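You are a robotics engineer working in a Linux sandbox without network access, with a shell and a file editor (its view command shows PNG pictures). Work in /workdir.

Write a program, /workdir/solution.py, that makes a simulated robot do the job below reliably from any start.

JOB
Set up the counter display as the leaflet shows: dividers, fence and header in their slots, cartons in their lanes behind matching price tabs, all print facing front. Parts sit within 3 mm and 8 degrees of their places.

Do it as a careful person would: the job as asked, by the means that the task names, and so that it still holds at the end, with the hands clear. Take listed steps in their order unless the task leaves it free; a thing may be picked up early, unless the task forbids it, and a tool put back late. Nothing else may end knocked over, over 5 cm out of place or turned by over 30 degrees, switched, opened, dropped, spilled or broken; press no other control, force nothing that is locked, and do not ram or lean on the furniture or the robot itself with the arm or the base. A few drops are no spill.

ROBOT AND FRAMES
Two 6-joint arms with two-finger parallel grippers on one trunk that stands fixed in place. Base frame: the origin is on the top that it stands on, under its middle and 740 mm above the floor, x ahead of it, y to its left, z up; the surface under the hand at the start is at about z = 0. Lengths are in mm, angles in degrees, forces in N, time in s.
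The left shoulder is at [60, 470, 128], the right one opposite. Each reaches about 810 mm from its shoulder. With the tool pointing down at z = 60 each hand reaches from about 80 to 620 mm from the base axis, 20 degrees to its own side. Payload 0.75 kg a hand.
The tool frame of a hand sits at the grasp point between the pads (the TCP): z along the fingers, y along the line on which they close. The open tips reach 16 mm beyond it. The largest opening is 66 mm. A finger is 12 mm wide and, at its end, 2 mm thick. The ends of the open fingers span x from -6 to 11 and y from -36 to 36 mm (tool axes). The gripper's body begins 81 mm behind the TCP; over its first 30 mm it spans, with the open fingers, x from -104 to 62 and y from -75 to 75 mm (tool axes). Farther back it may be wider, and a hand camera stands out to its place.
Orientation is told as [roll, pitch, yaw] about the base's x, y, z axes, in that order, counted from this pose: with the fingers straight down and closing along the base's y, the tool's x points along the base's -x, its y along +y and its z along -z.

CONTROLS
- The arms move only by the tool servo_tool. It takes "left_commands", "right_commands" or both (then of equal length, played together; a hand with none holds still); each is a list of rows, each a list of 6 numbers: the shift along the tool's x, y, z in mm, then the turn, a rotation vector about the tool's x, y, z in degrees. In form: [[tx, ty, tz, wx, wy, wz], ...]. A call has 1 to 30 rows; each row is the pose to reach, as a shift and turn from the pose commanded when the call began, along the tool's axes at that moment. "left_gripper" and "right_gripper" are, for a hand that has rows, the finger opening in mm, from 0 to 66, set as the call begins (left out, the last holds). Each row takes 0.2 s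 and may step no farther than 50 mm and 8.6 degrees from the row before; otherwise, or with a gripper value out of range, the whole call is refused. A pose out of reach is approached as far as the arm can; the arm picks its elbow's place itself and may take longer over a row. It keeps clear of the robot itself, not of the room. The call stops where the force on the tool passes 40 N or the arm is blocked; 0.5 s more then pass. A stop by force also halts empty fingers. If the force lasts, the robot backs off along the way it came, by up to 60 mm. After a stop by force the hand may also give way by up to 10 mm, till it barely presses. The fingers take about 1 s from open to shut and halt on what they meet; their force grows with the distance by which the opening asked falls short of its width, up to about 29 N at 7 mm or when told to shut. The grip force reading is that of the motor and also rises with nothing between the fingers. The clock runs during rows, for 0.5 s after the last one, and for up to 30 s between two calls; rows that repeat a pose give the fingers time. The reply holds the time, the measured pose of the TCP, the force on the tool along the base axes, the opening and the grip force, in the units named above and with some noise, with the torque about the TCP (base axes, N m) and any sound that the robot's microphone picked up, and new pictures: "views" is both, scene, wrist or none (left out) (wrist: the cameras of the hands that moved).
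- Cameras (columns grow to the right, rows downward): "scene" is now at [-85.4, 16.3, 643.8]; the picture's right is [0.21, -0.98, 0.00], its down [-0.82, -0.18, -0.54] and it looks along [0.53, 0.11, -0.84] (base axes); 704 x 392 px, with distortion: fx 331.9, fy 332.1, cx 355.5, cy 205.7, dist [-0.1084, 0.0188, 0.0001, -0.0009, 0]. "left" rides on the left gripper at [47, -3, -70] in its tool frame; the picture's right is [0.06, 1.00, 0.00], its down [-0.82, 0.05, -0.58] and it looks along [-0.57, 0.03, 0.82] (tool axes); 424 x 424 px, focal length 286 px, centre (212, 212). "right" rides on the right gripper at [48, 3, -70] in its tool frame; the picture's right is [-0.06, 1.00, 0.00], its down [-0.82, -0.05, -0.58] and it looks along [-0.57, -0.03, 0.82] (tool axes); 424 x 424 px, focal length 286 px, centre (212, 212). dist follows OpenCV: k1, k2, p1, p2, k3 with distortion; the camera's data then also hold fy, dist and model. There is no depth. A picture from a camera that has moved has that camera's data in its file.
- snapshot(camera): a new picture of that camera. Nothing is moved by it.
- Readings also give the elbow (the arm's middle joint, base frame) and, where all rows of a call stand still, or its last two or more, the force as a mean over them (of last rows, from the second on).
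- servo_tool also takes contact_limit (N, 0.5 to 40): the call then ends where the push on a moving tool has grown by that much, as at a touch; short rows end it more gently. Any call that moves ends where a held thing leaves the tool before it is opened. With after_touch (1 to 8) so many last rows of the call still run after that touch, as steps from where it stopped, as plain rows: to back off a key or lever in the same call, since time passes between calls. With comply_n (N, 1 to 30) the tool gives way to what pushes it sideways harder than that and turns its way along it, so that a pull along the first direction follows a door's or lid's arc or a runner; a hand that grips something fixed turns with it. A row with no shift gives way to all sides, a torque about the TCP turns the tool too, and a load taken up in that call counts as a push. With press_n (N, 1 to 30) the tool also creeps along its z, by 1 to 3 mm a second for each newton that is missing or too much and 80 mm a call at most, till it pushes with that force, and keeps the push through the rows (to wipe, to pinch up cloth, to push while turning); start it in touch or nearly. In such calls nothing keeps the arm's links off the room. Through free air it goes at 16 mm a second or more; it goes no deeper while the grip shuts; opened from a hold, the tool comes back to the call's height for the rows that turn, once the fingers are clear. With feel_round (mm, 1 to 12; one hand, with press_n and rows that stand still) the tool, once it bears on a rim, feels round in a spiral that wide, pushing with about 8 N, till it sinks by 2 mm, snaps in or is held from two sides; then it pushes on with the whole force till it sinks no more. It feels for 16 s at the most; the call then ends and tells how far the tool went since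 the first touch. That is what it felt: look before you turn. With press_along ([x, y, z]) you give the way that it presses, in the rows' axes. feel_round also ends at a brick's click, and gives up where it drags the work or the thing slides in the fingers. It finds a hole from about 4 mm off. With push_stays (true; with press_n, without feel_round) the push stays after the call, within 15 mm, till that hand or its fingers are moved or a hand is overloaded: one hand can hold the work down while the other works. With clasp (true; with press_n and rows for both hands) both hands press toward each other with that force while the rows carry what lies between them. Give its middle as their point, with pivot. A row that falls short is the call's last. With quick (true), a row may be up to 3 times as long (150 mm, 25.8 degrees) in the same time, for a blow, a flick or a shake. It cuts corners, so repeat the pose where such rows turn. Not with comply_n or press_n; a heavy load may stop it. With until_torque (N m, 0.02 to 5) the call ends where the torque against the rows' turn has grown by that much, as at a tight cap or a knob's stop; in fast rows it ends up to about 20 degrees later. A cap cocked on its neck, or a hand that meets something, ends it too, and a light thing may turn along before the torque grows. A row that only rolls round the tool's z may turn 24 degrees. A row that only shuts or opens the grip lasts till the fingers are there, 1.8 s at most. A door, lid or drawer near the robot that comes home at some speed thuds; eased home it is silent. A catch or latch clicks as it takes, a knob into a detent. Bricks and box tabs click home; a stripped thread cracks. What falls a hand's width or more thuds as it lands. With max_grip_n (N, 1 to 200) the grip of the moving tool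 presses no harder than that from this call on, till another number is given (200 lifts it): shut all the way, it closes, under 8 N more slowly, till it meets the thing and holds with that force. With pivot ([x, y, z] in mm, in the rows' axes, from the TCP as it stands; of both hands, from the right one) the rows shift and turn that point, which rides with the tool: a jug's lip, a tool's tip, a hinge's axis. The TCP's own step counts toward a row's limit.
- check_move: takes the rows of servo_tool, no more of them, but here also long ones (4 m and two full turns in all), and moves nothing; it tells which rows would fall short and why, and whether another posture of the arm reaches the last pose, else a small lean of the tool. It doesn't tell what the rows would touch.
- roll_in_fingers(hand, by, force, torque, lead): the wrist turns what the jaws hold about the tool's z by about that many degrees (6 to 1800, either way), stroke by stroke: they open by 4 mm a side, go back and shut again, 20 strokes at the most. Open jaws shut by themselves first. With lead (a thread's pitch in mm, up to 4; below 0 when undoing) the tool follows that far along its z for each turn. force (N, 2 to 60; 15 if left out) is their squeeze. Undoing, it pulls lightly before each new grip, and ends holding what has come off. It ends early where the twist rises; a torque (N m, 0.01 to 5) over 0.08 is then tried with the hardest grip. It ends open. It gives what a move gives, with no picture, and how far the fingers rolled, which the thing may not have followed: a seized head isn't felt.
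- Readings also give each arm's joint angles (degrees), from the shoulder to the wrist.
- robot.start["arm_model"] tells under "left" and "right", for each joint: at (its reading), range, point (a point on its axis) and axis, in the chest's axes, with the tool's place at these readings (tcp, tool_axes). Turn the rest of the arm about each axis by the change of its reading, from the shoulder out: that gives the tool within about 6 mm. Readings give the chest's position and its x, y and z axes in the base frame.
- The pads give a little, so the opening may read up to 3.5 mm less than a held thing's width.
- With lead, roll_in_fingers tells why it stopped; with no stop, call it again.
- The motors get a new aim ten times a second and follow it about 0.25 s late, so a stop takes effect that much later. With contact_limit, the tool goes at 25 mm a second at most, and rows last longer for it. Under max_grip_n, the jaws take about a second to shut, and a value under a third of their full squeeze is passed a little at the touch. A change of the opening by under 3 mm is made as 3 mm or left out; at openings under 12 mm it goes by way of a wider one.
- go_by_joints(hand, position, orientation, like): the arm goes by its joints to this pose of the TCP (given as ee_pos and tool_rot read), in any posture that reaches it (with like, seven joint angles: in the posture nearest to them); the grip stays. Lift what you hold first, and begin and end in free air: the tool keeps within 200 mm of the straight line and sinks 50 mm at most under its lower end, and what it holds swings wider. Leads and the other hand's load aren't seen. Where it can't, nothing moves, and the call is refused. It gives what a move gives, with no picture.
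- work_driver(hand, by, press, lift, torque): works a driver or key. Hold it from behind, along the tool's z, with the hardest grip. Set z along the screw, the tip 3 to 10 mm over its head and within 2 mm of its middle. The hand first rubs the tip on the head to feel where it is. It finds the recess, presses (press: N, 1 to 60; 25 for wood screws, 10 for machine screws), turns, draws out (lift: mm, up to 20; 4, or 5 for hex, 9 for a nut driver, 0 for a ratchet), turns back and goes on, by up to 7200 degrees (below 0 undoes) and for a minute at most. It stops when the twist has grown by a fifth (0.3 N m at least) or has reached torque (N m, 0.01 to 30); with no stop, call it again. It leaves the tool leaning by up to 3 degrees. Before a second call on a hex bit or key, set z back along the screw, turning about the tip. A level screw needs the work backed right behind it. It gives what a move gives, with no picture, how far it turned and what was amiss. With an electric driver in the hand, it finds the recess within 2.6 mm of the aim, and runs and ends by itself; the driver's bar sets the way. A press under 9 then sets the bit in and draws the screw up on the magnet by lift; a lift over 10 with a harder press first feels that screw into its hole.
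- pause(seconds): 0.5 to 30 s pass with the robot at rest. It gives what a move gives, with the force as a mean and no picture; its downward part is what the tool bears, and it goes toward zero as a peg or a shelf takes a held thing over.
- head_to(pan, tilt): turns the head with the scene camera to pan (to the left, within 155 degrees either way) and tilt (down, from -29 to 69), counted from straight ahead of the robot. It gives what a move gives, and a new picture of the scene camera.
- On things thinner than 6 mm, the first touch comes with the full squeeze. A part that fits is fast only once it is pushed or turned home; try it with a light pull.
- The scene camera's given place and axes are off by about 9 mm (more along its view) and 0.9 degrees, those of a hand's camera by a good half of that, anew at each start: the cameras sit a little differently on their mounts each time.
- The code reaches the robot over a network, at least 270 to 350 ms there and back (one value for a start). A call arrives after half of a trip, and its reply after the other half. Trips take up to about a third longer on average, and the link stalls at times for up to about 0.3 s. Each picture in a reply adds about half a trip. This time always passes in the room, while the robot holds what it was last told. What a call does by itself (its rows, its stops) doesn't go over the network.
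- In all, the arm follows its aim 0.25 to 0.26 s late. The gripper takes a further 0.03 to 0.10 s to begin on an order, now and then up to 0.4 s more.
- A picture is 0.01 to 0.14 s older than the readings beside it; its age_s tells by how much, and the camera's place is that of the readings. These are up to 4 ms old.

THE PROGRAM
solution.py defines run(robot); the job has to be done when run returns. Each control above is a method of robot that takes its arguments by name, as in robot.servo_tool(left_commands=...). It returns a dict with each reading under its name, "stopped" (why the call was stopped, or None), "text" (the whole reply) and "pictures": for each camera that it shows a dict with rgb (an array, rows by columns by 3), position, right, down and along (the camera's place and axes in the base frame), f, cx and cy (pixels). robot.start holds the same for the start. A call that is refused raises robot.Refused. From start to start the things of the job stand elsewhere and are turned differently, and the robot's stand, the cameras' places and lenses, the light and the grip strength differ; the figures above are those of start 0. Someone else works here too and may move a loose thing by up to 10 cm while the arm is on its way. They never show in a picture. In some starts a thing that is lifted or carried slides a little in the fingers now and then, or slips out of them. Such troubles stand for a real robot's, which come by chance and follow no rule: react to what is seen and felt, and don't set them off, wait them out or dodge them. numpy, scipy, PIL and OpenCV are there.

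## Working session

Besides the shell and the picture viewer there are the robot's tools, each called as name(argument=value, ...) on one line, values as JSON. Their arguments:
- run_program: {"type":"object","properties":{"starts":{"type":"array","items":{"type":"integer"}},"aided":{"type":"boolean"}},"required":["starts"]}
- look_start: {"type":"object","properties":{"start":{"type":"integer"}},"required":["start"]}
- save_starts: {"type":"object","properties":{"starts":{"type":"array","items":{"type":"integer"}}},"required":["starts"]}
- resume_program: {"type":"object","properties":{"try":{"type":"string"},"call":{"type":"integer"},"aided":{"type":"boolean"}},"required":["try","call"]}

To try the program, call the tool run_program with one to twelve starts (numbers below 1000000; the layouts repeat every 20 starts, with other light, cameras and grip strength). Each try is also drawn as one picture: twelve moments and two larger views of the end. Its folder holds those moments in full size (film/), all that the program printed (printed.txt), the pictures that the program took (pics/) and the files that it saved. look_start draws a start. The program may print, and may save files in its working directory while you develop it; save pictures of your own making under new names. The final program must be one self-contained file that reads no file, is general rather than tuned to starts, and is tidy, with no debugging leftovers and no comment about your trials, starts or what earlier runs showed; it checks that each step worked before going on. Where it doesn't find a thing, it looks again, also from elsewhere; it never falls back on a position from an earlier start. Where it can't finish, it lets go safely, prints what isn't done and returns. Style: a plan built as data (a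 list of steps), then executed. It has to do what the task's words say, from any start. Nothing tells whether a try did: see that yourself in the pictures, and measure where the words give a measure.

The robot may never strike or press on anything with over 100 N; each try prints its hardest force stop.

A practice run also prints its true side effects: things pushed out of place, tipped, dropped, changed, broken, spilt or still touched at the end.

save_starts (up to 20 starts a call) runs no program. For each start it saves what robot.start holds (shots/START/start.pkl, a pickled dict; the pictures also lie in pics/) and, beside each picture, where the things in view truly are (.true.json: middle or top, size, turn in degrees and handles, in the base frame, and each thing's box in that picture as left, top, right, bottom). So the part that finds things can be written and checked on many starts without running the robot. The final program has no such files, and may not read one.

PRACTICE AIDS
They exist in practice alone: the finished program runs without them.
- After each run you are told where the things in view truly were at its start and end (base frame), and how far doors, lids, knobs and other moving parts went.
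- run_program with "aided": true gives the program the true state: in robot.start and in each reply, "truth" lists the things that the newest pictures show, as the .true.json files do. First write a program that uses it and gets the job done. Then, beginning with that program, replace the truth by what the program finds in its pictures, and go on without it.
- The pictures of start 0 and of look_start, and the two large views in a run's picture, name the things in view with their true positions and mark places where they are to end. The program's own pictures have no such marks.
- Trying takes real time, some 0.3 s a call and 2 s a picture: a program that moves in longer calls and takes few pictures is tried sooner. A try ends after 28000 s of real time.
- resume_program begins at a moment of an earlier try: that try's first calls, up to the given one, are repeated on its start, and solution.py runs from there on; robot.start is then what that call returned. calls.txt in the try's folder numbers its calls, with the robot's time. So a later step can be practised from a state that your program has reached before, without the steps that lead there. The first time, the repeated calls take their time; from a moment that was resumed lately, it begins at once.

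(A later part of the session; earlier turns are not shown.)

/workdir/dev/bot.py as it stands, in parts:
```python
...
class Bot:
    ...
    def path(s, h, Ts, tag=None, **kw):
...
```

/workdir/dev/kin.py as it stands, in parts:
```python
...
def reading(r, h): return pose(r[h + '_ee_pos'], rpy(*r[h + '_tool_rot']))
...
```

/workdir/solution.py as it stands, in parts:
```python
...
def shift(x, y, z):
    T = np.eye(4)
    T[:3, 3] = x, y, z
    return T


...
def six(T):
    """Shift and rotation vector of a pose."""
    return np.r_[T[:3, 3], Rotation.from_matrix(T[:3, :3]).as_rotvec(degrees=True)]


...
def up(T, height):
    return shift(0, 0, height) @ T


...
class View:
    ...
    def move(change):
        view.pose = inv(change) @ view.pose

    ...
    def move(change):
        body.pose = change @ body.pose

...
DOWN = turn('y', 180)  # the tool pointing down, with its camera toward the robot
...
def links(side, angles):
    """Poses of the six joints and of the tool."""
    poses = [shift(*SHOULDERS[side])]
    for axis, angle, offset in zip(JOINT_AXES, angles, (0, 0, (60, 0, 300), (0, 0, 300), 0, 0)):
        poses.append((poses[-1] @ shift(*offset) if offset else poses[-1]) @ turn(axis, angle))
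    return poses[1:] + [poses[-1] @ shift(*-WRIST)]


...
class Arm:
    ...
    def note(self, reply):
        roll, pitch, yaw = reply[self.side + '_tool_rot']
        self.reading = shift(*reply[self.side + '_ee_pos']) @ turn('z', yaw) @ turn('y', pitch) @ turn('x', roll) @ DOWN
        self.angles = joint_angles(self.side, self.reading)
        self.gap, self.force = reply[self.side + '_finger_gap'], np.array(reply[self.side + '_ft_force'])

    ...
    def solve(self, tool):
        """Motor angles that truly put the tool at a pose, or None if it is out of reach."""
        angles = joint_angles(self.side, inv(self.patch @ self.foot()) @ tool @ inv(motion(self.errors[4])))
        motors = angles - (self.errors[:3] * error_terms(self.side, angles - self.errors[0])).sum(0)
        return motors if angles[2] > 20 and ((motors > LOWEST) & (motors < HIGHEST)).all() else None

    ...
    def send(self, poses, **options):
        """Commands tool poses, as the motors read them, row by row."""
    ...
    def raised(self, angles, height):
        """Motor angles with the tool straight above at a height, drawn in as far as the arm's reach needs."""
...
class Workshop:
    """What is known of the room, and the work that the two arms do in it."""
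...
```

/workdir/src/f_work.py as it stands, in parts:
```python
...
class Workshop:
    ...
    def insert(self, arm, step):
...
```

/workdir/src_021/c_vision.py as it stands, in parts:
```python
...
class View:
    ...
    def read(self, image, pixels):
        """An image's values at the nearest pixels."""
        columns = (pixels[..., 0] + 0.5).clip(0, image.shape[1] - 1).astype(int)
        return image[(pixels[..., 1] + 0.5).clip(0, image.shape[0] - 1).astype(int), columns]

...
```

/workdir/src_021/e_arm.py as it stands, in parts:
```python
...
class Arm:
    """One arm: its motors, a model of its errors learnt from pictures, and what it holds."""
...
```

View /workdir/runs/022_start340/film.png

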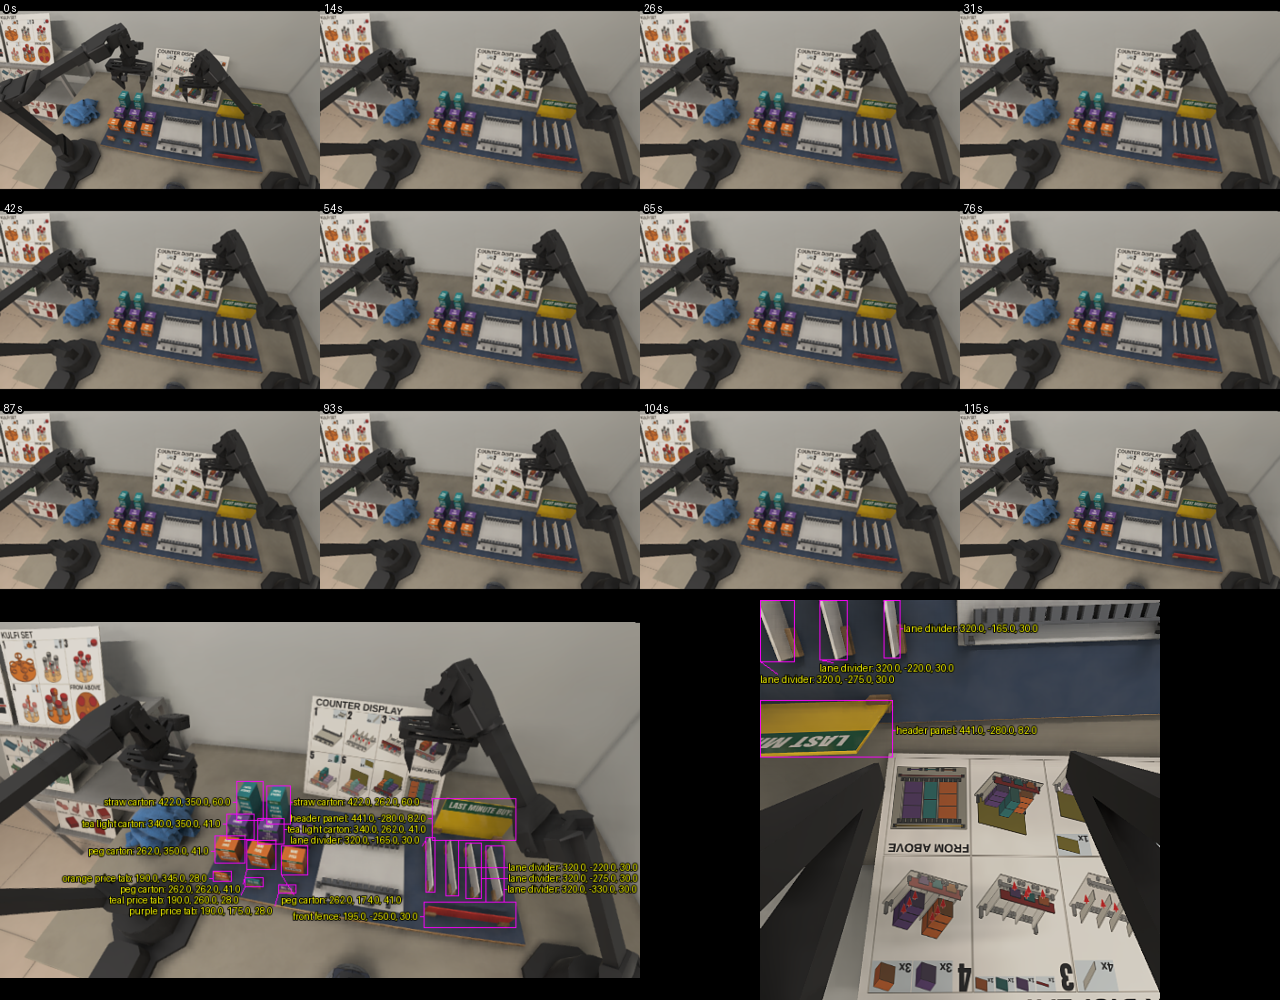

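```bash
cd /workdir; sed -n 330,640p src/f_work.py
```

```text
        else:
            arm.learn(arm.angles, view.pose @ inv(arm.mount), fit.information)
        return view

    # Planning

    def effort(self, arm, part, grip, pose, rise, more=()):
        """How awkward it is to have the part at a pose with a grip and to lift it from there; inf if impossible."""
        low, high = arm.solve(pose @ grip), arm.solve(up(pose @ grip, rise))
        if low is None or high is None:
            return np.inf
        room = clearance(arm.points(low, min(OPEN, width_in(part, grip) + 10)), [*self.obstacles(part), *more], 10)
        if room < 0.5:
            return np.inf
        strain = 0.8 * max(0, 55 - high[2]) + 0.3 * max(0, abs(low[5]) - 110) + 0.3 * max(0, low[2] - 135)
        return 2 * (10 - room) + strain + 12 * sum(max(apart(pose @ grip, miss)) < 12 for miss in self.misses)

    def insert_effort(self, arm, part, grip, step):
        """How hard it is to see a part into its place with a grip; inf if impossible."""
        rim, aside = step.gates[0]
        if not (part.thin or shows_print(part, grip)) or arm.solve(self.over(step, rim + 20, aside) @ grip) is None:
            return np.inf
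        far = norm(self.pose_of(step)[:3, 3] - SHOULDERS[self.other(arm).side])
        return 0.5 * max(0, far - 560) if part.marks is TAB_MARKS else 0  # too small for the other hand from afar

    def best_leg(self, part, start, stop):
        best = Leg(part, None, None, stop, np.inf)
        end, holder = self.pose_of(stop), start is part.pose and self.holder(part)
        arms, busy = ([self.other(holder)], holder.bodies()) if holder else (self.arms, [])
        for (grip, cost), arm in itertools.product(grips(part, start), arms):
            if (end @ grip)[2, 2] > -0.6:
                continue
            cost += self.insert_effort(arm, part, grip, stop) if isinstance(stop, Step) else 0
            for pose, rise, more in ((end, 60, []), (start, 50, busy)):
                cost += self.effort(arm, part, grip, pose, rise, more) if cost < best.cost else 0
            if cost < best.cost:
                best = Leg(part, arm, grip, stop, cost)
        return best if best.arm else None

    def spots(self, part, near, margin=30, turned=np.eye(4)):
        """Where a part can stand clear of all else, on the mat or before the board; the nearest first."""
        others, corners = self.neighbours(part), apply(turn_of(turned), part.corners)
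        for spot in sorted(grid((200, 10), (440, 20), 0) + (320, 0, 0), key=lambda spot: norm(spot[:2] - near)):
            heights = {self.ground(spot + corner * max(1.25, margin / 24)) for corner in corners}
            in_front = heights == {0} and spot[0] < self.board.pose[0, 3] and abs(spot[1]) < 250
            if heights == {MAT} or in_front and part.kind is not DIVIDER:  # white doesn't show against the table
                if clearance(apply(self.resting(part, spot, turned), part.shell), others, margin) >= margin:
                    yield spot

    def aside(self, arm, part, grip, posture, near):
        """A pose clear of all else in which an arm can leave a part that it holds in a posture, or None."""
        square = turn('z', np.degrees(np.arctan2(posture[0, 1], posture[1, 1]))) @ posture
        for margin, yaw in itertools.product((50, 30, 15) if part.thin else (30, 15), (0, 180, 90, -90)):
            turned = turn('z', yaw) @ square
            for spot in itertools.islice(self.spots(part, near, margin, turned), 0, 40, 4):
                if self.effort(arm, part, grip, self.resting(part, spot, turned), 30) < np.inf:
                    return self.resting(part, spot, turned)
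        return None

    def rests(self, part):
        """Where a part can wait between two legs: the free slots that fit it, or spots near to both arms."""
        if part.thin:
            free = (step for step in PLAN + [SPARE_SLOT] if step not in self.placed)
            return [step for step in free if step.kind.size == part.kind.size]
        return [self.resting(part, spot) for spot in itertools.islice(self.spots(part, (170, 0)), 0, 20, 5)]

    def plan_leg(self, part, step):
        """The next leg on a part's way to its place: the last one if one arm can well do it, else one to a rest."""
        direct = self.best_leg(part, part.pose, step)
        options = [direct] if direct else []
        for rest in self.rests(part) if not direct or direct.cost > RELAY else []:
            onward = rest is not step and self.best_leg(part, self.pose_of(rest), step)
            leg = onward and self.best_leg(part, part.pose, rest)
            if leg and apart(self.pose_of(rest), part.pose)[0] > 10:
                options.append(leg._replace(cost=leg.cost + onward.cost + RELAY))
        return cheapest(options)

    def clearing_legs(self, part):
        """Legs that take aside a carton which stands too close to a part."""
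        for other in sorted(self.lying_about(), key=partial(space_between, part)):
            if other is not part and not other.thin and space_between(part, other) < 45 and not self.has_fallen(other):
                spots = (spot for spot in self.spots(other, other.pose[:2, 3]) if part.distance(spot[None], 110) == 110)
                for spot in itertools.islice(spots, 0, 30, 3):
                    yield self.best_leg(other, other.pose, self.resting(other, spot))

    def choose_leg(self, parts, step):
        legs = itertools.chain((self.plan_leg(part, step) for part in parts), *map(self.clearing_legs, parts))
        leg = next(filter(None, legs), None)
        if not leg:
            raise Setback(f'no way to grip the {step.kind.name}')
        return leg

    def righting_leg(self, part):
        """A leg that stands a fallen carton up, lays it where another leg can do that, or else makes room for it."""
        def legs(start, spots, postures):
            return filter(None, (self.best_leg(part, start, self.resting(part, spot, posture))
                                 for spot in spots for posture in postures))

        def with_onward(leg):
            onward = cheapest(legs(leg.stop, [leg.stop[:3, 3]], upright))
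            return leg._replace(cost=leg.cost + (onward.cost if onward else 500))

        upright, lying, overturned = (QUARTER_TURNS[QUARTER_TURNS[:, 2, 2] == z] for z in (1, 0, -1))
        for margin in (50, 30, 15):
            free = [spot for near in RIGHTING_SPOTS for spot in itertools.islice(self.spots(part, near, margin), 1)]
            leg = (cheapest(legs(part.pose, free, upright)) or cheapest(map(with_onward, legs(part.pose, free, lying)))
                   or cheapest(legs(part.pose, free, overturned)))
            if leg:
                return leg
        return self.room_leg(part)

    def lifting_leg(self, part):
        """A leg that pinches a fallen thin part, for the other hand or to lay it in the open, or that makes room."""
        ways = [(grip, None, 0) for grip in edge_grips(part)]
        ways += [(grip, part.pose, 12 + cost) for grip, cost in level_grips(part)]
        legs = [Leg(part, arm, grip, stop, cost + self.effort(arm, part, grip, part.pose, 50))
                for grip, stop, cost in ways for arm in self.arms]
        for leg in sorted((leg for leg in legs if leg.cost < np.inf), key=lambda leg: leg.cost)[:6]:
            if leg.stop is None:
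                return leg
            stop = self.aside(leg.arm, part, leg.grip, part.pose, RIGHTING_SPOTS[0])
            if stop is not None:
                return leg._replace(stop=stop)
        return self.room_leg(part)

    def room_leg(self, part):
        """A leg that takes a carton away from beside a fallen part, even one that was in its place."""
        for step, other in list(self.placed.items()):
            if not other.thin and space_between(part, other) < 25:
                self.loose.append(self.placed.pop(step))
        leg = next(filter(None, self.clearing_legs(part)), None)
        if not leg:
            raise Setback(f'no way to grip the fallen {part.kind.name}')
        return leg

    # Taking a part

    def locate(self, part, view, arm, sigma, ranges=None):
        """Corrects a loose part's pose by a view, and tells whether the view shows it well enough for that."""
        before, frame, bodies = part.pose, part.pose @ levelling(part.pose), self.scene(arm)
        rating = partial(plainness, view, colour_masks(view, arm.white), bodies, part) if part.marks else None
        if part.prints:
            coarse = [r and (r[0], 2.5 * r[1]) for r in ranges or (0,) * 6]
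            seen = fit_print(part, view, frame, sigma, coarse).share > 0.4
        else:
            fit = fit_body(part, [view], bodies, frame, sigma, ranges, rating)
            least = 1.25 - rating()[0] if not part.thin else 0.4 if ranges else 0.33
            seen = fit.count >= 15 and fit.share > min(least, 0.8 if ranges else 0.5)  # glare may hide its colour
        part.pose = part.pose if seen else before
        if part.rack:
            part.rack.pose = part.pose
        return seen

    def lose(self, part):
        """Gives up a part's pose: one in the tray is inspected first, any other is searched for anew."""
        if not self.holder(part) and (part.doubted or not self.in_tray(part)):
            self.forget(part)
        part.doubted = True
        raise Setback(f'the {part.kind.name} is not where it was')

    def look_at(self, arm, part, turned):
        """Goes to where a camera has a good view of a part, and corrects the part's pose by it."""
        self.make_way(arm, part)
        top = part.pose[:3, 3] + (0, 0, max(part.height() - 12, 0))
        nearest = max(150, 1.15 * max(part.kind.size[:2]))
        goals = (arm.aimed(turn('z', yaw) @ turned @ turn('y', -lean) @ turn('x', roll), top, nearest + more)
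                 for yaw in (0, 35, -35, 70, -70, 180) for lean in (0, -12, 12, -24, 24, -36, -48)
                 for more in (0, 30, 60, 100, -20) for roll in ((18, -18) if part.thin else (0,)))
        goals = list(itertools.islice((goal for goal in goals if self.has_room(arm, goal, 20)), 3))
        if not goals:
            raise Setback(f'no view of the {part.kind.name}')
        self.travel(arm, goals[self.setbacks % len(goals)], **{arm.side + '_gripper': OPEN})
        view = arm.view(arm.picture())
        sigma = (10, 10, 0.5, 0.5, 2.5 if part.thin else 0.5, 10)  # a thin part leans in its slot
        ranges = standing_ranges(part)
        if self.holder(part):
            sigma, ranges = (5, 5, 5, 3, 3, 3), ((7.2, 1.2), (7.2, 1.2), (7.2, 1.2), (4, 4), 0, (4, 4))
        if not self.locate(part, view, arm, sigma, ranges):
            self.lose(part)
        return view

    def looks_at(self, middle):
        """Views of a point from all the sides that the cameras reach, each with its colour masks."""
        looks, arms = {}, sorted(self.arms, key=lambda arm: middle[1] * arm.inward)
        for margin, arm, yaw in itertools.product((40, 22), arms, range(-150, 180, 60)):
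            if yaw not in looks and (margin == 40 or len(looks) < 4):
                goals = (arm.aimed(leaned(yaw, tilt), middle, distance)
                         for tilt in (10, -5, -20, 25, -35) for distance in (250, 210))
                goal = next((goal for goal in goals if self.has_room(arm, goal, margin)), None)
                if goal is not None:
                    self.make_way(arm)
                    self.travel(arm, goal, margin=margin - 5, **{arm.side + '_gripper': OPEN})
                    view = arm.view(arm.picture())
                    looks[yaw] = view, colour_masks(view, arm.white)
        return list(looks.values())

    def inspect(self, part):
        """Finds out how a part lies that may have toppled."""
        looks, before = self.looks_at(part.pose[:3, 3]), part.pose
        views = [view for view, _ in looks]
        if len(looks) < 2:
            self.lose(part)
        if not part.thin or fit_body(part, views, self.things(), before, (10, 10, 3, 3, 3, 10),
                                     standing_ranges(part)).share < 0.5:
            self.unrack(part)
            part.pose = before
            share = fit_fallen(part, looks, [body for body in self.things() if body is not part])
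            if part.thin:
                share = 0.15 + fit_body(part, views, self.things(), part.pose, (4, 4, 4, 6, 6, 6)).share
            if share < 0.5:
                self.lose(part)
        name_faces(part, looks, self.things())
        part.doubted, part.faced, part.prints = False, True, None
        level = part.pose @ levelling(part.pose)
        flat = turn('z', np.degrees(np.arctan2(level[1, 0], level[0, 0]))) @ levelling(part.pose).T
        flat = self.resting(part, part.pose[:3, 3], flat)
        if max(apart(part.pose, flat)) < (3 if part.thin else 9):
            part.pose = flat

    def has_fallen(self, part):
        if part.thin:
            return part.pose[2, 2] < 0.75
        return part.pose[2, 2] < 0.985 or part.pose[2, 3] > self.resting(part, part.pose[:3, 3])[2, 3] + 8

    def read_print(self, arm, part):
        """Finds out which way a part's print faces."""
        for yaw in sorted((0, 180), key=lambda yaw: -(part.pose @ turn('z', yaw))[0, 0]):
            view = self.look_at(arm, part, turn_of(part.pose @ leaned(yaw, 0)))
            side = print_side(view, colour_masks(view, arm.white), self.scene(arm), part)
            if side:
                part.pose, part.faced, part.prints = part.pose @ turn('z', 90 - 90 * side), True, None
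                return
        raise Setback(f"the {part.kind.name}'s print could not be made out")

    def pick(self, leg):
        part, arm, grip = leg.part, leg.arm, leg.grip
        if not shows_print(part, grip):
            part.prints = None
        giver, by_edges = self.holder(part), is_by_edges(part, grip)
        fallen = self.has_fallen(part) and not giver
        self.misses.append(part.pose @ grip)
        self.make_way(arm, part)
        if not fallen:
            self.look_at(arm, part, turn_of(part.pose @ grip))
        above, opening = part.kind.bite + 14, min(OPEN, width_in(part, grip) + (9 if by_edges else 16))
        self.travel(arm, backed(part.pose @ grip, above), **{arm.side + '_gripper': max(opening, 40)})
        view = arm.view(arm.picture())
        if not self.locate(part, view, arm, (2, 2, 1, 1, 1, 2) if by_edges or giver else (1, 1, 0.3, 0.3, 0.3, 0.5)):
            if not (part.thin or fallen) or absence(view, colour_masks(view, arm.white), self.things(), part) > 0.3:
                self.lose(part)
        if shows_print(part, grip):
            learn_print(part, view)
        if arm.gap > opening + 3:
            arm.set_gap(opening)
        arm.glide(backed(part.pose @ grip, above - 8))
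        arm.settle(part.pose @ grip, 0.9)
        if by_edges:  # the fingertips go down onto what it lies on
            arm.glide(part.pose @ grip @ shift(0, 0, 6), 1, free=False)
        held = six(inv(part.pose @ grip) @ arm.tool())
        arm.set_gap(0, EDGE_GRIP if by_edges else 200 if part.thin else CARTON_GRIP, rows=8)
        if not max(1, width_in(part, grip) - 5) < arm.gap < width_in(part, grip) + 3:
            part.doubted = True
            raise Setback(f'the fingers did not close on the {part.kind.name}')
        part.pose = arm.tool() @ inv(grip @ motion(held * (1, 0, 1, 0, 1, 0)))  # the pads turn it and centre it
        if part.prints:
            view = arm.view(arm.picture())
            self.locate(part, view, arm, (2, 1, 2, 0.05, 0.05, 0.5))
            learn_print(part, view)
        arm.load, arm.grip, part.rack, self.leg = part, inv(part.pose) @ arm.tool(), None, leg
        part.doubted, self.misses = fallen, []
        if giver:
            self.let_go(giver, giver.tool() @ shift(0, 0, -40))
        else:
            arm.glide(up(arm.tool(), 30), free=False)

    def hold_out(self, arm):
        """Shows the part in an arm's fingers to the other hand, with its top edge up."""
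        goals = [pose @ arm.grip for pose in PASSING_POSES]
        goals = [goal for goal in goals if goal[1:3, 2] @ (arm.inward, -1) > 1.2 and arm.solve(goal) is not None]
        if not goals:
            raise Setback(f'the {arm.load.kind.name} cannot be passed on')
        self.travel(arm, goals[self.setbacks % len(goals)], margin=30)

    def hand_over(self, giver, step):
        """Passes a part that is held by its edges to the other hand, which takes it by its faces."""
        part, taker = giver.load, self.other(giver)
        self.park(taker)
        self.hold_out(giver)
        if part.marks and giver.grip[0, 2] < 0:  # its print was underneath
            view = self.look_at(taker, part, turn_of(part.pose @ leaned(0, 0)))
            name_faces(part, [(view, colour_masks(view, taker.white))], self.scene(taker))
            giver.grip = inv(part.pose) @ giver.tool()
            if part.pose[2, 2] < 0:
                self.park(taker)
                self.hold_out(giver)
        leg = self.plan_leg(part, step)
        if not leg:
            raise Setback(f'the {part.kind.name} cannot be taken over')
        self.pick(leg)

    # Putting it in its place

    def watch(self, watcher, part, poses, angles):
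        """Takes the free hand to where its camera best sees a part at the last of its poses, held at these angles."""
        worker = self.other(watcher)
        ghosts = [Part(part.kind, pose) for pose in poses]
        busy = self.obstacles(part) + ghosts + [body for q in angles for body in worker.bodies(q)]
        bodies = [body for body in self.things() if body is not part] + [ghosts[-1]] + worker.bodies(angles[-1])
        point = 0.7 * poses[-1][:3, 3] + 0.3 * self.tray.pose[:3, 3]
        best = (0, None)
        for yaw, tilt, distance in itertools.product((10, 30, 50, 70), (5, 20, 35), (220, 260, 310, 370)):
```

```bash
cd /workdir; sed -n 640,930p src/f_work.py
```

```text
        for yaw, tilt, distance in itertools.product((10, 30, 50, 70), (5, 20, 35), (220, 260, 310, 370)):
            goal = watcher.aimed(leaned(yaw * watcher.inward, tilt), point, distance)
            q = watcher.solve(goal)
            if q is None or goal[2, 3] < 100 or clearance(watcher.points(q, OPEN), busy, 25) < 25:
                continue
            view = watcher.view(self.robot.start['pictures'][watcher.side], q)
            edges = view.edges(bodies, [ghosts[-1]], 3.5)
            slopes = view.slopes(edges, poses[-1])
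            spread = inv(slopes.T @ slopes + np.eye(6)).diagonal()
            toward = apply(inv(poses[-1]), view.pose[:3, 3])
            facing = min(abs(toward[0]) / norm(toward), 0.45)
            merit = facing ** 2 / (spread @ (1, 1, 0.3, *np.radians(part.half[[2, 2, 1]]) ** 2))
            best = max(best, (merit, goal), key=lambda option: option[0])
        if best[1] is None:
            raise Setback(f'no view of the place of the {part.kind.name}')
        self.travel(watcher, best[1], **{watcher.side + '_gripper': OPEN})

    def face_on(self, part):
        """Corrects how far left or right the fence or the header is by the head camera: the hands look along them."""
        if part.kind in (FENCE, HEADER):
            view, before = self.head_view(), part.pose
            fit_camera(view, self.things(), [self.tray], self.tray.pose, (3, 3, 0.01, 0.01, 0.01, 0.5))
            if fit_body(part, [view], self.things(), part.pose, (0.01, 4, 0.01, 0.01, 0.01, 0.01)).share < 0.4:
                part.pose = before

    def fit_thin(self, part, views, watcher, frame, fits):
        """Corrects a thin part's pose by both arms' views; a wider fit has to do clearly better than a narrower one.

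        Gives the shares of its edges and of its face that look as they should.
        """
        plain = partial(plainness, views[watcher], colour_masks(views[watcher], watcher.white), self.things(), part)
        expected, best, merit, pose = part.pose, Fit(0, -1, None), -1, part.pose
        for sigma, ranges in fits:
            if best.share < 0.6:
                part.pose = expected
                fit = fit_body(part, list(views.values()), self.things(), frame, sigma, ranges)
                if fit.share * plain()[0] > merit + 0.08 and fit.count > 1.15 * best.count:
                    best, merit, pose = fit, fit.share * plain()[0], part.pose
        part.pose = pose if best.share > 0.3 else expected
        self.face_on(part)
        return best.share, plain()[0]

    def measure(self, arm, fits=HELD_FITS):
        """Corrects the pose of the part in an arm's fingers: a carton by its print, a thin part by both cameras."""
        part, watcher = arm.load, self.other(arm)
        views = {camera: self.sight(camera) for camera in ([arm, watcher] if part.thin else [arm])}
        part.pose = expected = arm.tool() @ inv(arm.grip)
        if part.thin:
            share = max(self.fit_thin(part, views, watcher, arm.tool(), fits))
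        else:
            share = fit_print(part, views[arm], arm.tool(), (10, 1, 10, 1, 10, 1),
                              ((12, 3), 0, (16, 4), 0, (24, 8), 0)).share
        if share < 0.4:
            part.pose, part.doubted = expected, True
            raise Setback(f'the {part.kind.name} has shifted in the fingers')
        arm.grip = inv(part.pose) @ arm.tool()

    def end_heights(self, part):
        """How high over the tray's floor a part's foot reaches at its -y end and at its +y end."""
        return apply(inv(self.tray.pose) @ part.pose, part.corners[::2])[:, 2].reshape(2, 2).max(0)

    def over(self, step, height, aside):
        """A pose above a step's place, and off it along the tray's x."""
        return self.tray.pose @ shift(aside, 0, height) @ inv(self.tray.pose) @ self.pose_of(step)

    def pass_gate(self, arm, step, rim, aside):
        """Eases the held part down past a rim; where only one end went in, the next try is nearer to that end."""
        part, along = arm.load, 0
        for attempt in range(GATE_TRIES):
            arm.settle(self.over(step, rim + 3, aside) @ shift(0, along, 0) @ arm.grip, 0.8, 3)
            for depth in (7.5, 11.5):
                goal = self.over(step, rim - depth, aside) @ shift(0, along, 0) @ arm.grip
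                if part.thin or attempt:
                    arm.feel(goal, *sways(part, arm.grip, min(3, 1.8 + 0.4 * attempt)))
                else:
                    arm.glide(goal, 1, free=False)
                self.measure(arm)
                ends = self.end_heights(part)
                blocked = part.thin and arm.force[2] > 7
                if ends.max() < rim - 3.5 and apart(part.pose, self.pose_of(step))[1] < 6 and not blocked:
                    return
                if np.ptp(ends) > 3.5 or arm.force[2] > 4:
                    break
            if part.thin and np.ptp(ends) > 3.5:
                along = np.clip(along + np.sign(ends[0] - ends[1]), -3, 3)
            arm.glide(up(arm.tool(), max(2, rim + 6 - ends.min())), free=False)
            self.measure(arm)
        raise Setback(f'the {part.kind.name} would not go in')

    def insert(self, arm, step):
        part, (rim, aside) = arm.load, step.gates[0]
        self.travel(arm, self.over(step, rim + 16, aside) @ arm.grip)
        if part.thin:
            poses = [self.over(step, height, aside) for height in (85, 0, rim + 6)]
            angles = [arm.raised(arm.angles, (pose @ arm.grip)[2, 3]) for pose in poses]
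            self.watch(self.other(arm), part, poses, angles)
        arm.glide(self.over(step, rim + 8, aside) @ arm.grip)
        self.measure(arm, FIRST_FITS)
        for rim, next_aside in step.gates:
            if next_aside != aside:
                arm.glide(self.over(step, rim + 7, aside) @ arm.grip)
            aside = next_aside
            self.pass_gate(arm, step, rim, aside)
        if not part.thin:
            arm.glide(self.over(step, 4, aside) @ arm.grip)
            arm.settle(self.over(step, 3, 0) @ arm.grip, 0.6, 3)
        arm.glide(self.over(step, -1.5 if part.thin else -0.5, 0) @ arm.grip, 1.5, free=False)
        self.measure(arm)
        if self.end_heights(part).max() > (5.5 if part.thin else 8):
            raise Setback(f'the {part.kind.name} did not go all the way down')

    def set_down(self, arm, target):
        part = arm.load
        self.travel(arm, up(target, 25) @ arm.grip)
        if part.prints:
            with suppress(Setback):
                self.measure(arm)
        arm.glide(up(target, 6) @ arm.grip)
        arm.glide(up(target, -1.5) @ arm.grip, 1.5, free=False)
        part.pose, part.prints = up(part.pose, target[2, 3] - part.pose[2, 3]), None

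    def let_go(self, arm, away=None):
        """Opens the fingers and draws back to a pose, or straight up."""
        part, arm.load = arm.load, None
        arm.set_gap(min(OPEN, width_in(part, arm.grip) + 12), rows=2)
        arm.glide(up(arm.tool(), part.kind.bite + 20) if away is None else away, 6, free=False)

    def check(self, arm, part, step):
        """Measures a part that stands free in the tray, and raises a setback unless it is at its place."""
        watcher = self.other(arm)
        views = {camera: self.sight(camera) for camera in ([watcher, arm] if part.thin else [arm])}
        part.pose = place = self.pose_of(step)
        if part.thin:
            share = self.fit_thin(part, views, watcher, place, FREE_FITS)[0]
            share *= fit_body(part, [views[watcher]], self.things(), place, [0.01] * 6).count >= 5  # from the side too
        else:
            share = fit_print(part, views[arm], place, (5, 3, 8, 0.2, 0.2, 3), ((9, 3), (6, 3), (12, 4), 0, 0, 0)).share
            ray, high = apply(part.pose, part.half * (0, 0, 1)) - views[arm].pose[:3, 3], (part.pose - place)[2, 3]
            if high < 3:  # it stands on the floor, which tells its distance better than the size of its print does
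                part.pose = shift(*-high * ray / ray[2]) @ part.pose
        if share < (0.42 if part.thin else 0.5):
            part.pose, part.doubted = place, True
            raise Setback(f'the {part.kind.name} could not be made out in its place')
        if not self.is_at(part, step):
            raise Setback(f'the {part.kind.name} is off its place')

    def is_at(self, part, step):
        """Whether a part is in its place. A thin part is either snug in its slot or over 6 mm off."""
        distance, angle = apart(part.pose, self.pose_of(step))
        return distance < (4.5 if part.thin else 2.4) and angle < 6

    # The plan's steps

    def hunt(self, kind):
        """Looks from above with the hands for a part that the head doesn't see."""
        for arm, x, y in itertools.product(self.arms, (-90, 20, 130), (60, 190, 320)):
            spot = apply(self.tray.pose, np.array([x, -y * arm.inward, 0]))
            goals = (arm.aimed(leaned(0, tilt), spot, 270) for tilt in (-25, -10, 5))
            goal = next((goal for goal in goals if self.has_room(arm, goal, 20)), None)
            if goal is not None:
                self.make_way(arm)
                self.travel(arm, goal, **{arm.side + '_gripper': OPEN})
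                self.survey(arm.view(arm.picture()), arm.white)
                if self.lying_about(kind):
                    return
        raise Setback(f'no {kind.name} was found')

    def take(self, step):
        """Picks up a part for a step, or one that is in the way, unless a close look finds the step done."""
        if not self.lying_about(step.kind):
            self.hunt(step.kind)
        for part in self.lying_about():
            if part.doubted and (part.kind is step.kind or not part.thin):
                self.inspect(part)
                if part.thin and self.is_at(part, step):
                    return self.accept(part, step)
        standing = [part for part in self.lying_about(step.kind) if not self.has_fallen(part)]
        for part in filter(self.has_fallen, self.lying_about()):
            if not part.thin:
                return self.pick(self.righting_leg(part))
            if part.kind is step.kind and (self.in_tray(part) or not standing):
                return self.pick(self.lifting_leg(part))
        leg = self.choose_leg(sorted(standing, key=lambda part: apart(part.pose, self.pose_of(step))[0]), step)
        if leg.part.kind is step.kind and not leg.part.faced:
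            self.read_print(leg.arm, leg.part)
            leg = self.choose_leg([leg.part], step)
        if leg.part.kind is step.kind and self.is_at(leg.part, step):
            self.look_at(leg.arm, leg.part, turn_of(leg.part.pose @ leg.grip))
            if self.is_at(leg.part, step):
                return self.accept(leg.part, step)
        self.pick(leg)

    def accept(self, part, step):
        self.loose.remove(part)
        self.placed[step], self.setbacks = part, 0

    def deliver(self, leg, step):
        if leg.stop is None:
            self.hand_over(leg.arm, step)
        elif isinstance(leg.stop, Step):
            self.insert(leg.arm, leg.stop)
            self.let_go(leg.arm)
            self.check(leg.arm, leg.part, leg.stop)
        else:
            self.set_down(leg.arm, leg.stop)
            self.let_go(leg.arm)
        if leg.stop is step:
            self.accept(leg.part, step)

    def advance(self, step):
        """Carries a part one leg toward the step's place."""
        self.look_around()
        if not any(arm.load for arm in self.arms):
            self.take(step)
        if any(arm.load for arm in self.arms):
            self.deliver(self.leg, step)

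    def put_aside(self, arm):
        part = arm.load
        posture = DOWN @ inv(arm.grip) if is_by_edges(part, arm.grip) else levelling(part.pose).T
        pose = self.aside(arm, part, arm.grip, posture, part.pose[:2, 3])
        if pose is not None:
            self.set_down(arm, pose)
        self.let_go(arm)

    def withdraw(self, arm):
        """Opens empty fingers a little, and brings the hand straight up into free air."""
        if not arm.load and arm.gap < OPEN - 4:
            with suppress(Setback):
                arm.set_gap(min(OPEN, arm.gap + 12), rows=2)
                arm.glide(backed(arm.tool(), 30), 8, free=False)
        if arm.tool()[2, 3] < 200:
            arm.move([arm.raised(arm.angles, arm.tool()[2, 3] + rise) for rise in (20, 40, 60)], 8, free=False)

    def recover(self, setback):
        """Frees the hands; a carton, or a thin part that has shifted in them, is put aside to be taken afresh."""
        self.setbacks += 1
        if isinstance(setback, Slip):
            part = setback.part
            part.pose, part.doubted = self.resting(part, part.pose[:3, 3], part.pose), True
        for arm in sorted(self.arms, key=lambda arm: bool(arm.load)):
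            try:
                self.withdraw(arm)
                if arm.load and (not arm.load.thin or arm.load.doubted and arm.load.kind is not HEADER):
                    self.put_aside(arm)
            except Slip as slip:
                self.recover(slip)
            except Setback as further:
                print(further)

    def work(self, plan):
        """Does the steps in their order; stops at one that fails time and again."""
        tries = Counter()
        while True:
            step = next((step for step in plan if step not in self.placed), None)
            tries[step] += 1
            if step is None or tries[step] > TRIES:
                return
            try:
                if not self.ready:
                    self.prepare()
                self.advance(step)
            except Setback as setback:
                print(f'{setback}; trying again')
                self.recover(setback)

    def finish(self):
        """Leaves the hands empty and clear."""
        for arm in self.arms:
            with suppress(Setback):
                if arm.load:
                    self.put_aside(arm)
        for arm in sorted(self.arms, key=lambda arm: arm.tool()[1, 3] * arm.inward):
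            with suppress(Setback):
                self.park(arm)


def run(robot):
    shop = Workshop(robot)
    shop.work(PLAN)
    shop.finish()
    for step in PLAN:
        if step not in shop.placed:
            print(f'Not done: the {step.kind.name} at x = {step.x}, y = {step.y} in the tray.')
```

save_starts(starts=[340])

```text
shots/340: start.pkl, pics/000_scene.true.json, pics/000_right.true.json, pics/000_left.true.json
```

```bash
cd /workdir/dev; cat > s340.py <<'E'
import pickle,sys,glob,numpy as np
sys.path.insert(0,'/workdir'); 
src=''.join(open('/workdir/src/'+f).read() for f in ['a_job.py','b_shapes.py','c_vision.py','d_find.py','e_arm.py','f_work.py'])
exec(src)
np.set_printoptions(precision=1,suppress=True,linewidth=200)
for f in sorted(glob.glob('/workdir/shots/*/start.pkl'),key=lambda s:int(s.split('/')[-2])):
    s=pickle.load(open(f,'rb'))
    class R: start=s
    for side in ('left','right'):
        a=Arm(R,side)
        ja=np.array(s[side+'_joint angles'])
        print(f.split('/')[-2],side,np.array(s[side+'_ee_pos']),np.array(s[side+'_tool_rot']),ja,a.angles)
print(s['arm_model']['right'])
E
python s340.py | tail -60
```

```text
0 left [348.3 230.3 224.1] [ 0.5  0.5 -0.1] [39.8  3.5  0.  86.5 -0.1 90.8 39.6] [-39.8   3.3  86.6   0.1  90.7 -39.7]
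0 right [288.1 -14.  222.2] [-0.9  0.5  0.2] [ 63.4  36.8   0.   35.9   0.1 108.4  63.2] [ 63.4  36.6  36.2   0.  108.3  63.2]
1 left [295.4 194.5 303.6] [ 0.7  0.4 -0.2] [ 49.6   3.1   0.   71.7  -0.1 106.1  49.3] [-49.6   3.   71.7   0.2 106.1 -49.3]
1 right [342.7 -81.4 222.7] [-0.7  0.5  0.2] [ 54.   26.8   0.   52.8   0.1 101.3  53.7] [ 54.   26.7  53.   -0.  101.2  53.8]
2 left [316.8 155.4 223.7] [ 0.7  0.6 -0.2] [50.8  9.7  0.  78.4  0.  92.8 50.5] [-50.8   9.7  78.4  -0.   92.8 -50.6]
2 right [344.  -78.  222.8] [-0.8  0.6  0.2] [ 54.1  27.9   0.   51.    0.  102.   53.8] [ 54.1  27.8  51.1   0.  102.   53.9]
3 left [312.5 164.8 263.9] [ 0.7  0.5 -0.2] [ 50.4   8.4   0.   72.5   0.  100.   50.1] [-50.4   8.4  72.5   0.1 100.  -50.2]
3 right [ 329.5 -125.8  245.9] [-0.7  0.4  0.3] [52.  16.8  0.  64.1 -0.1 99.9 51.7] [ 52.   16.7  64.1  -0.1 100.   51.7]
4 left [384.3 245.  224.2] [ 0.5  0.7 -0.2] [34.8  7.5  0.  81.3  0.  92.1 34.5] [-34.8   7.3  81.5   0.   92.1 -34.6]
4 right [ 323.1 -141.4  223.7] [-0.7  0.6  0.3] [51.3 12.8  0.  74.1  0.  94.  51. ] [51.3 12.7 74.2  0.  94.  51. ]
5 left [363.9 205.1 224.4] [ 0.6  0.6 -0.2] [41.1  9.1  0.  79.2  0.  92.6 40.9] [-41.1   9.   79.2   0.1  92.7 -40.9]
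5 right [273.3 -92.1 269.9] [-0.7  0.4  0.3] [ 60.6  17.2   0.   58.9   0.  104.7  60.2] [ 60.6  17.1  58.8   0.  104.9  60.3]
6 left [326.1 133.3 223.7] [ 0.7  0.6 -0.3] [51.7 14.5  0.  71.7  0.1 94.7 51.3] [-51.7  14.5  71.7  -0.   94.8 -51.4]
6 right [ 326.2 -133.2  262.9] [-0.7  0.6  0.2] [ 51.7  15.8   0.   62.2   0.  102.9  51.4] [ 51.7  15.7  62.3   0.  102.9  51.5]
7 left [298.2 190.6 277.1] [ 0.7  0.6 -0.2] [ 49.6   2.9   0.   77.    0.  100.9  49.4] [-49.6   2.9  77.    0.  101.  -49.3]
7 right [ 328.5 -127.7  251. ] [-0.7  0.6  0.3] [ 51.9  16.6   0.   63.4   0.1 101.   51.6] [ 51.9  16.5  63.4   0.  101.   51.6]
8 left [304.1 179.5 251.7] [ 0.7  0.6 -0.2] [50.   4.7  0.  79.7  0.  96.5 49.7] [-50.    4.6  79.7  -0.   96.6 -49.8]
8 right [ 326.5 -133.3  223.4] [-0.7  0.5  0.2] [51.6 14.6  0.  71.6  0.  94.7 51.4] [51.7 14.5 71.7 -0.  94.7 51.5]
9 left [293.4 197.7 294.4] [ 0.6  0.5 -0.1] [ 49.4   1.9   0.   74.9   0.  104.   49.2] [-49.4   1.8  75.    0.  104.  -49.3]
9 right [350.3 -44.  222.1] [-0.8  0.6  0.2] [ 55.7  39.3   0.   31.4   0.1 110.4  55.5] [ 55.7  39.1  31.5   0.  110.3  55.5]
10 left [348.9 229.1 224.2] [ 0.7  0.6 -0.2] [39.8  3.9  0.  86.1 -0.1 91.  39.6] [-39.9   3.7  86.1   0.2  91.  -39.7]
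10 right [275.9 -84.6 260.9] [-0.8  0.4  0.3] [ 60.7  18.7   0.   58.3   0.  103.9  60.4] [ 60.8  18.6  58.3  -0.  103.9  60.4]
11 left [318.  152.1 223.7] [ 0.7  0.6 -0.3] [50.9 10.5  0.  77.4  0.1 93.1 50.6] [-50.9  10.3  77.5  -0.   93.1 -50.6]
11 right [343.4 -79.7 222.5] [-0.8  0.6  0.2] [ 54.   27.5   0.   51.9   0.1 101.7  53.7] [ 54.   27.3  52.    0.  101.7  53.8]
12 left [332.8 116.4 223.3] [ 0.7  0.5 -0.2] [52.3 18.4  0.  66.   0.  96.5 52.1] [-52.4  18.3  66.1   0.   96.4 -52.2]
12 right [ 323.5 -140.4  223.6] [-0.7  0.6  0.3] [51.4 13.   0.  73.9  0.  94.1 51. ] [51.3 12.9 73.9  0.  94.1 51. ]
13 left [270.5 228.3 331.9] [ 0.6  0.4 -0.1] [ 49.   -3.6   0.   74.   -0.1 110.3  48.8] [-49.   -3.7  74.1   0.1 110.3 -48.9]
13 right [338.4 -97.1 223.1] [-0.6  0.5  0.3] [53.2 22.7  0.  59.4  0.  98.7 52.9] [53.2 22.7 59.4  0.  98.7 52.9]
14 left [323.2 142.4 266.3] [ 0.6  0.5 -0.3] [ 51.2  13.8   0.   64.5   0.  102.5  50.9] [-51.2  13.7  64.6  -0.  102.5 -50.9]
14 right [276.6 -80.3 268.7] [-0.7  0.5  0.3] [ 60.9  20.2   0.   54.4   0.2 106.3  60.6] [ 60.9  20.1  54.5   0.1 106.3  60.6]
15 left [313.2 161.  224.5] [ 0.6  0.6 -0.3] [50.6  8.3  0.  80.2  0.1 92.3 50.3] [-50.6   8.3  80.2  -0.1  92.4 -50.3]
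15 right [ 335.8 -105.9  223.3] [-0.7  0.6  0.3] [52.8 20.8  0.  62.3  0.1 97.8 52.5] [52.8 20.7 62.5  0.1 97.8 52.5]
16 left [322.9 141.9 223.9] [ 0.6  0.6 -0.2] [51.3 12.7  0.  74.3  0.1 94.  51. ] [-51.3  12.6  74.4  -0.1  93.9 -51.1]
16 right [ 335.7 -107.5  223.1] [-0.7  0.6  0.3] [52.7 20.5  0.  62.9  0.1 97.6 52.4] [52.7 20.4 63.   0.  97.6 52.4]
17 left [381.  307.5 224.3] [ 0.4  0.8 -0.1] [26.8  0.7  0.  89.9  0.1 90.3 26.7] [-26.8   0.6  90.   -0.   90.3 -26.7]
17 right [338.9 -96.6 222.8] [-0.7  0.5  0.3] [53.2 23.   0.  59.   0.  98.9 53. ] [53.3 22.9 59.1 -0.  98.9 52.9]
18 left [313.2 162.7 223.9] [ 0.6  0.4 -0.2] [50.5  8.1  0.  80.6  0.  92.1 50.2] [-50.6   7.9  80.7   0.1  92.1 -50.3]
18 right [ 325.3 -135.6  223.6] [-0.8  0.5  0.3] [51.6 14.1  0.  72.3  0.  94.6 51.3] [51.6 14.  72.4 -0.1 94.6 51.3]
19 left [360.  211.3 224.1] [ 0.6  0.7 -0.2] [40.8  7.7  0.  81.   0.  92.2 40.5] [-40.8   7.7  81.1   0.   92.2 -40.6]
19 right [ 330.7 -123.1  223.6] [-0.7  0.5  0.2] [52.  16.9  0.  68.2  0.  95.8 51.8] [52.1 16.8 68.3 -0.  95.8 51.8]
340 left [281.2 215.1 306.9] [ 0.6  0.5 -0.1] [ 49.   -1.7   0.   76.9   0.  105.7  48.9] [-49.1  -1.8  77.    0.  105.7 -49. ]
340 right [352.6 -29.2 209.1] [-1.8  1.3  0.2] [ 56.4  52.    0.    9.5   0.1 120.7  56.1] [ 56.4  50.3  12.8   0.1 119.1  56.2]
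{'at': [56.39, 52.02, 0.0, 9.55, 0.06, 120.69, 56.14], 'range': [[-175.0, 175.0], [-104.0, 70.0], [0.0, 0.0], [2.0, 178.0], [-175.0, 175.0], [-105.0, 126.0], [-175.0, 175.0]], 'point': [[60.0, -470.0, -48.0], [60.0, -470.0, 0.0], [60.0, -470.0, 0.0], [211.2, -242.6, 137.7], [308.5, -96.1, 233.0], [357.2, -22.9, 280.6], [354.9, -26.2, 175.9]], 'axis': [[0.0, 0.0, 1.0], [-0.8328, 0.5536, 0.0], [0.0, 0.0, 0.0], [-0.8328, 0.5536, 0.0], [0.4868, 0.7323, 0.4762], [-0.8331, 0.5532, 0.0009], [-0.0225, -0.0323, -0.9992]], 'slides': [False, False, False, False, False, False, False], 'tcp': [352.8, -29.3, 81.0], 'tool_axes': [[-0.9998, -0.0036, 0.0218], [-0.0043, 0.9995, -0.0322], [-0.0217, -0.0323, -0.9992]]}
```

```bash
cd /workdir; cat > dev/joints_tail.py <<'E'

def run(robot):
    np.set_printoptions(precision=1, suppress=True, linewidth=200)
    shop = Workshop(robot)
    for arm in shop.arms:
        s = arm.side
        print(s, 'start', six(arm.reading @ DOWN), robot.start[s + '_joint angles'])
        arm.send([arm.aim] * 3); print(' still', six(arm.reading @ DOWN))
        high = arm.raised(arm.angles, max(240, arm.reading[2, 3]))
        tool = links(s, high)[-1]
        yaw, pitch, roll = Rotation.from_matrix((tool @ DOWN)[:3, :3]).as_euler('ZYX', degrees=True)
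        like = np.insert(high * (arm.inward, 1, 1, arm.inward, 1, arm.inward), 2, 0)
        r = robot.go_by_joints(hand=s, position=tool[:3, 3].tolist(), orientation=[roll, pitch, yaw], like=like.tolist())
        print(' goal', six(tool @ DOWN), like); print(r['text'])
        arm.note(r); arm.aim = tool
        print(' got', six(arm.reading @ DOWN))
        arm.send([arm.aim] * 3); print(' still', six(arm.reading @ DOWN))
        park = shift(260, -420 * arm.inward, 240) @ DOWN
        arm.move([arm.solve(park)], 40, ease=True)
        print(' parked', six(arm.reading @ DOWN), 'aim', six(arm.aim @ DOWN))
        like = np.insert(arm.solve(park) * (arm.inward, 1, 1, arm.inward, 1, arm.inward), 2, 0)
        arm.move([arm.solve(up(park, 60) @ shift(50, 0, 0))], 40, ease=True)
        r = robot.go_by_joints(hand=s, position=park[:3, 3].tolist(), orientation=[0, 0, 0], like=like.tolist())
        arm.note(r); arm.aim = park
        print(' by joints', six(arm.reading @ DOWN))
        for k in range(2):
            arm.send([park @ shift(0, 0, -d) for d in (10, 20, 30, 20, 10, 0)]); print(' from above', six(arm.reading @ DOWN))
            arm.send([park @ shift(0, 0, d) for d in (10, 20, 30, 20, 10, 0)]); print(' from below', six(arm.reading @ DOWN))
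E
./build.sh "$(cat dev/joints_tail.py)"; cat build.sh; tail -5 solution.py
```

```text
2089 solution.py
#!/bin/bash
# build.sh [final] [extra python]
cd /workdir
if [ "$1" = final ]; then cat src/[a-y]_*.py > solution.py; else cat src/[a-z]_*.py > solution.py; echo "$1" >> solution.py; fi
python -c "import ast;ast.parse(open('solution.py').read())" && wc -l solution.py
        arm.note(r); arm.aim = park
        print(' by joints', six(arm.reading @ DOWN))
        for k in range(2):
            arm.send([park @ shift(0, 0, -d) for d in (10, 20, 30, 20, 10, 0)]); print(' from above', six(arm.reading @ DOWN))
            arm.send([park @ shift(0, 0, d) for d in (10, 20, 30, 20, 10, 0)]); print(' from below', six(arm.reading @ DOWN))
```

run_program(starts=[340])

```text
start 340: the program ran to its end; ended at 37 s after 20 calls; force stops 0; side effects: none; picture: runs/024_start340/film.png
truly, at the start (base frame, mm): lane divider middle [320.0, -165.0, 30.0], turned 0.0 degrees; lane divider middle [320.0, -220.0, 30.0], turned 0.0 degrees; lane divider middle [320.0, -275.0, 30.0], turned 0.0 degrees; lane divider middle [320.0, -330.0, 30.0], turned 0.0 degrees; front fence middle [195.0, -250.0, 30.0], turned -90.0 degrees; header panel middle [441.0, -280.0, 82.0], turned -90.0 degrees; orange price tab middle [190.0, 345.0, 28.0], turned -90.0 degrees; peg carton middle [262.0, 350.0, 41.0], turned -87.0 degrees; peg carton middle [262.0, 262.0, 41.0], turned -92.0 degrees; peg carton middle [262.0, 174.0, 41.0], turned -89.0 degrees; teal price tab middle [190.0, 260.0, 28.0], turned -90.0 degrees; straw carton middle [422.0, 350.0, 60.0], turned -92.0 degrees; straw carton middle [422.0, 262.0, 60.0], turned -89.0 degrees; purple price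 tab middle [190.0, 175.0, 28.0], turned -90.0 degrees; tea light carton middle [340.0, 350.0, 41.0], turned -89.0 degrees; tea light carton middle [340.0, 262.0, 41.0], turned -87.0 degrees
truly, at the end (base frame, mm): lane divider middle [320.0, -165.0, 30.0], turned 0.0 degrees; lane divider middle [320.0, -220.0, 30.0], turned 0.0 degrees; lane divider middle [320.0, -275.0, 30.0], turned 0.0 degrees; lane divider middle [320.0, -330.0, 30.0], turned 0.0 degrees; front fence middle [195.0, -250.0, 30.0], turned -90.0 degrees; header panel middle [441.0, -280.0, 82.0], turned -90.0 degrees; orange price tab middle [190.0, 345.0, 28.0], turned -90.0 degrees; peg carton middle [262.0, 350.0, 41.0], turned -87.0 degrees; peg carton middle [262.0, 262.0, 41.0], turned -92.0 degrees; peg carton middle [262.0, 174.0, 41.0], turned -89.0 degrees; teal price tab middle [190.0, 260.0, 28.0], turned -90.0 degrees; straw carton middle [422.0, 350.0, 60.0], turned -92.0 degrees; straw carton middle [422.0, 262.0, 60.0], turned -89.0 degrees; purple price tab middle [190.0, 175.0, 28.0], turned -90.0 degrees; tea light carton middle [340.0, 350.0, 41.0], turned -89.0 degrees; tea light carton middle [340.0, 262.0, 41.0], turned -87.0 degrees
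ee_pos: [281.4, 214.8, 305.7]
left_tool_rot: [0.8, 0.6, -0.1]
left_ft_force: [0.0, 0.2, 1.1]
left_wrist_torque: [-0.01, -0.01, -0.02]
left_finger_gap: 66.0
left_grip_force: 0.1
left_joint angles: [49.1, -1.6, 0.0, 76.9, 0.0, 105.7, 48.9]
left_elbow: [94.1, 431.1, 430.0]
right_ee_pos: [352.9, -29.1, 208.4]
right_tool_rot: [-1.8, 1.2, 0.2]
right_ft_force: [-1.1, -1.7, -1.7]
right_wrist_torque: [-0.05, 0.02, 0.01]
right_finger_gap: 66.0
right_grip_force: 0.1
right_joint angles: [56.4, 52.9, 0.0, 7.8, 0.1, 121.5, 56.1]
right_elbow: [212.1, -241.1, 261.0]
chest position: [0.2, 0.0, 128.1]
chest axes: [[1.0, 0.0, 0.0], [0.0, 1.0, 0.0], [0.0, 0.0, 1.0]]
head pan, tilt: [11.4, 47.8]
 got [281.4 214.8 305.7   0.8   0.6  -0.1]
 still [281.3 214.9 305.3   0.8   0.7  -0.1]
 parked [258.4 419.7 239.4   0.2   0.3  -0.1] aim [258.2 421.1 240.9  -0.1  -0.5   0.1]
 by joints [259.3 419.8 240.8   0.1   0.2  -0.2]
 from above [260.7 420.2 239.7   0.2   0.4  -0.2]
 from below [258.7 420.7 233.2   0.4   1.1  -0.1]
 from above [261.  420.2 238.7   0.3   0.8  -0.1]
 from below [258.2 420.3 232.6   0.4   1.2  -0. ]
right start [352.6 -29.2 209.1  -1.8   1.3   0.2] [56.4, 52.0, 0.0, 9.5, 0.1, 120.7, 56.1]
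 still [352.5 -29.3 212.4  -1.5   1.    0.2]
 goal [334.9 -55.8 240.   -1.5   1.    0.2] [ 56.4  34.8   0.   35.8  -0.  111.2  56.2]
time_s: 20.3
left_ee_pos: [258.3, 420.5, 233.5]
left_tool_rot: [0.3, 1.1, 0.0]
left_ft_force: [0.4, 0.6, -1.4]
left_wrist_torque: [-0.01, -0.08, 0.05]
left_finger_gap: 66.0
left_grip_force: 0.0
left_joint angles: [14.1, -28.6, 0.0, 116.1, 0.0, 93.7, 14.0]
left_elbow: [-28.0, 492.0, 420.1]
right_ee_pos: [336.5, -52.7, 222.1]
right_tool_rot: [-3.4, 2.3, 0.1]
right_ft_force: [5.3, 8.0, 2.3]
right_wrist_torque: [-0.05, 0.07, 0.0]
right_finger_gap: 66.0
right_grip_force: 0.1
right_joint angles: [56.4, 37.2, 0.0, 35.2, 0.1, 111.7, 56.3]
right_elbow: [186.9, -279.1, 331.1]
chest position: [0.2, 0.0, 128.1]
chest axes: [[1.0, 0.0, 0.0], [0.0, 1.0, 0.0], [0.0, 0.0, 1.0]]
head pan, tilt: [11.4, 47.8]
 got [336.5 -52.7 222.1  -3.4   2.3   0.2]
 still [336.4 -52.9 221.8  -3.5   2.4   0.2]
 parked [ 257.5 -419.9  237.6   -0.3    0.7    0.2] aim [ 258.2 -421.3  240.9    0.    -0.5   -0.1]
 by joints [ 259.1 -419.8  240.4    0.1    0.     0.2]
 from above [ 259.9 -419.8  238.1   -0.     0.6    0.2]
 from below [ 258.6 -420.8  232.9   -0.1    0.9    0.2]
 from above [ 260.1 -420.3  239.    -0.     0.6    0.1]
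 from below [ 258.6 -420.   233.3   -0.1    1.1    0.1]
```

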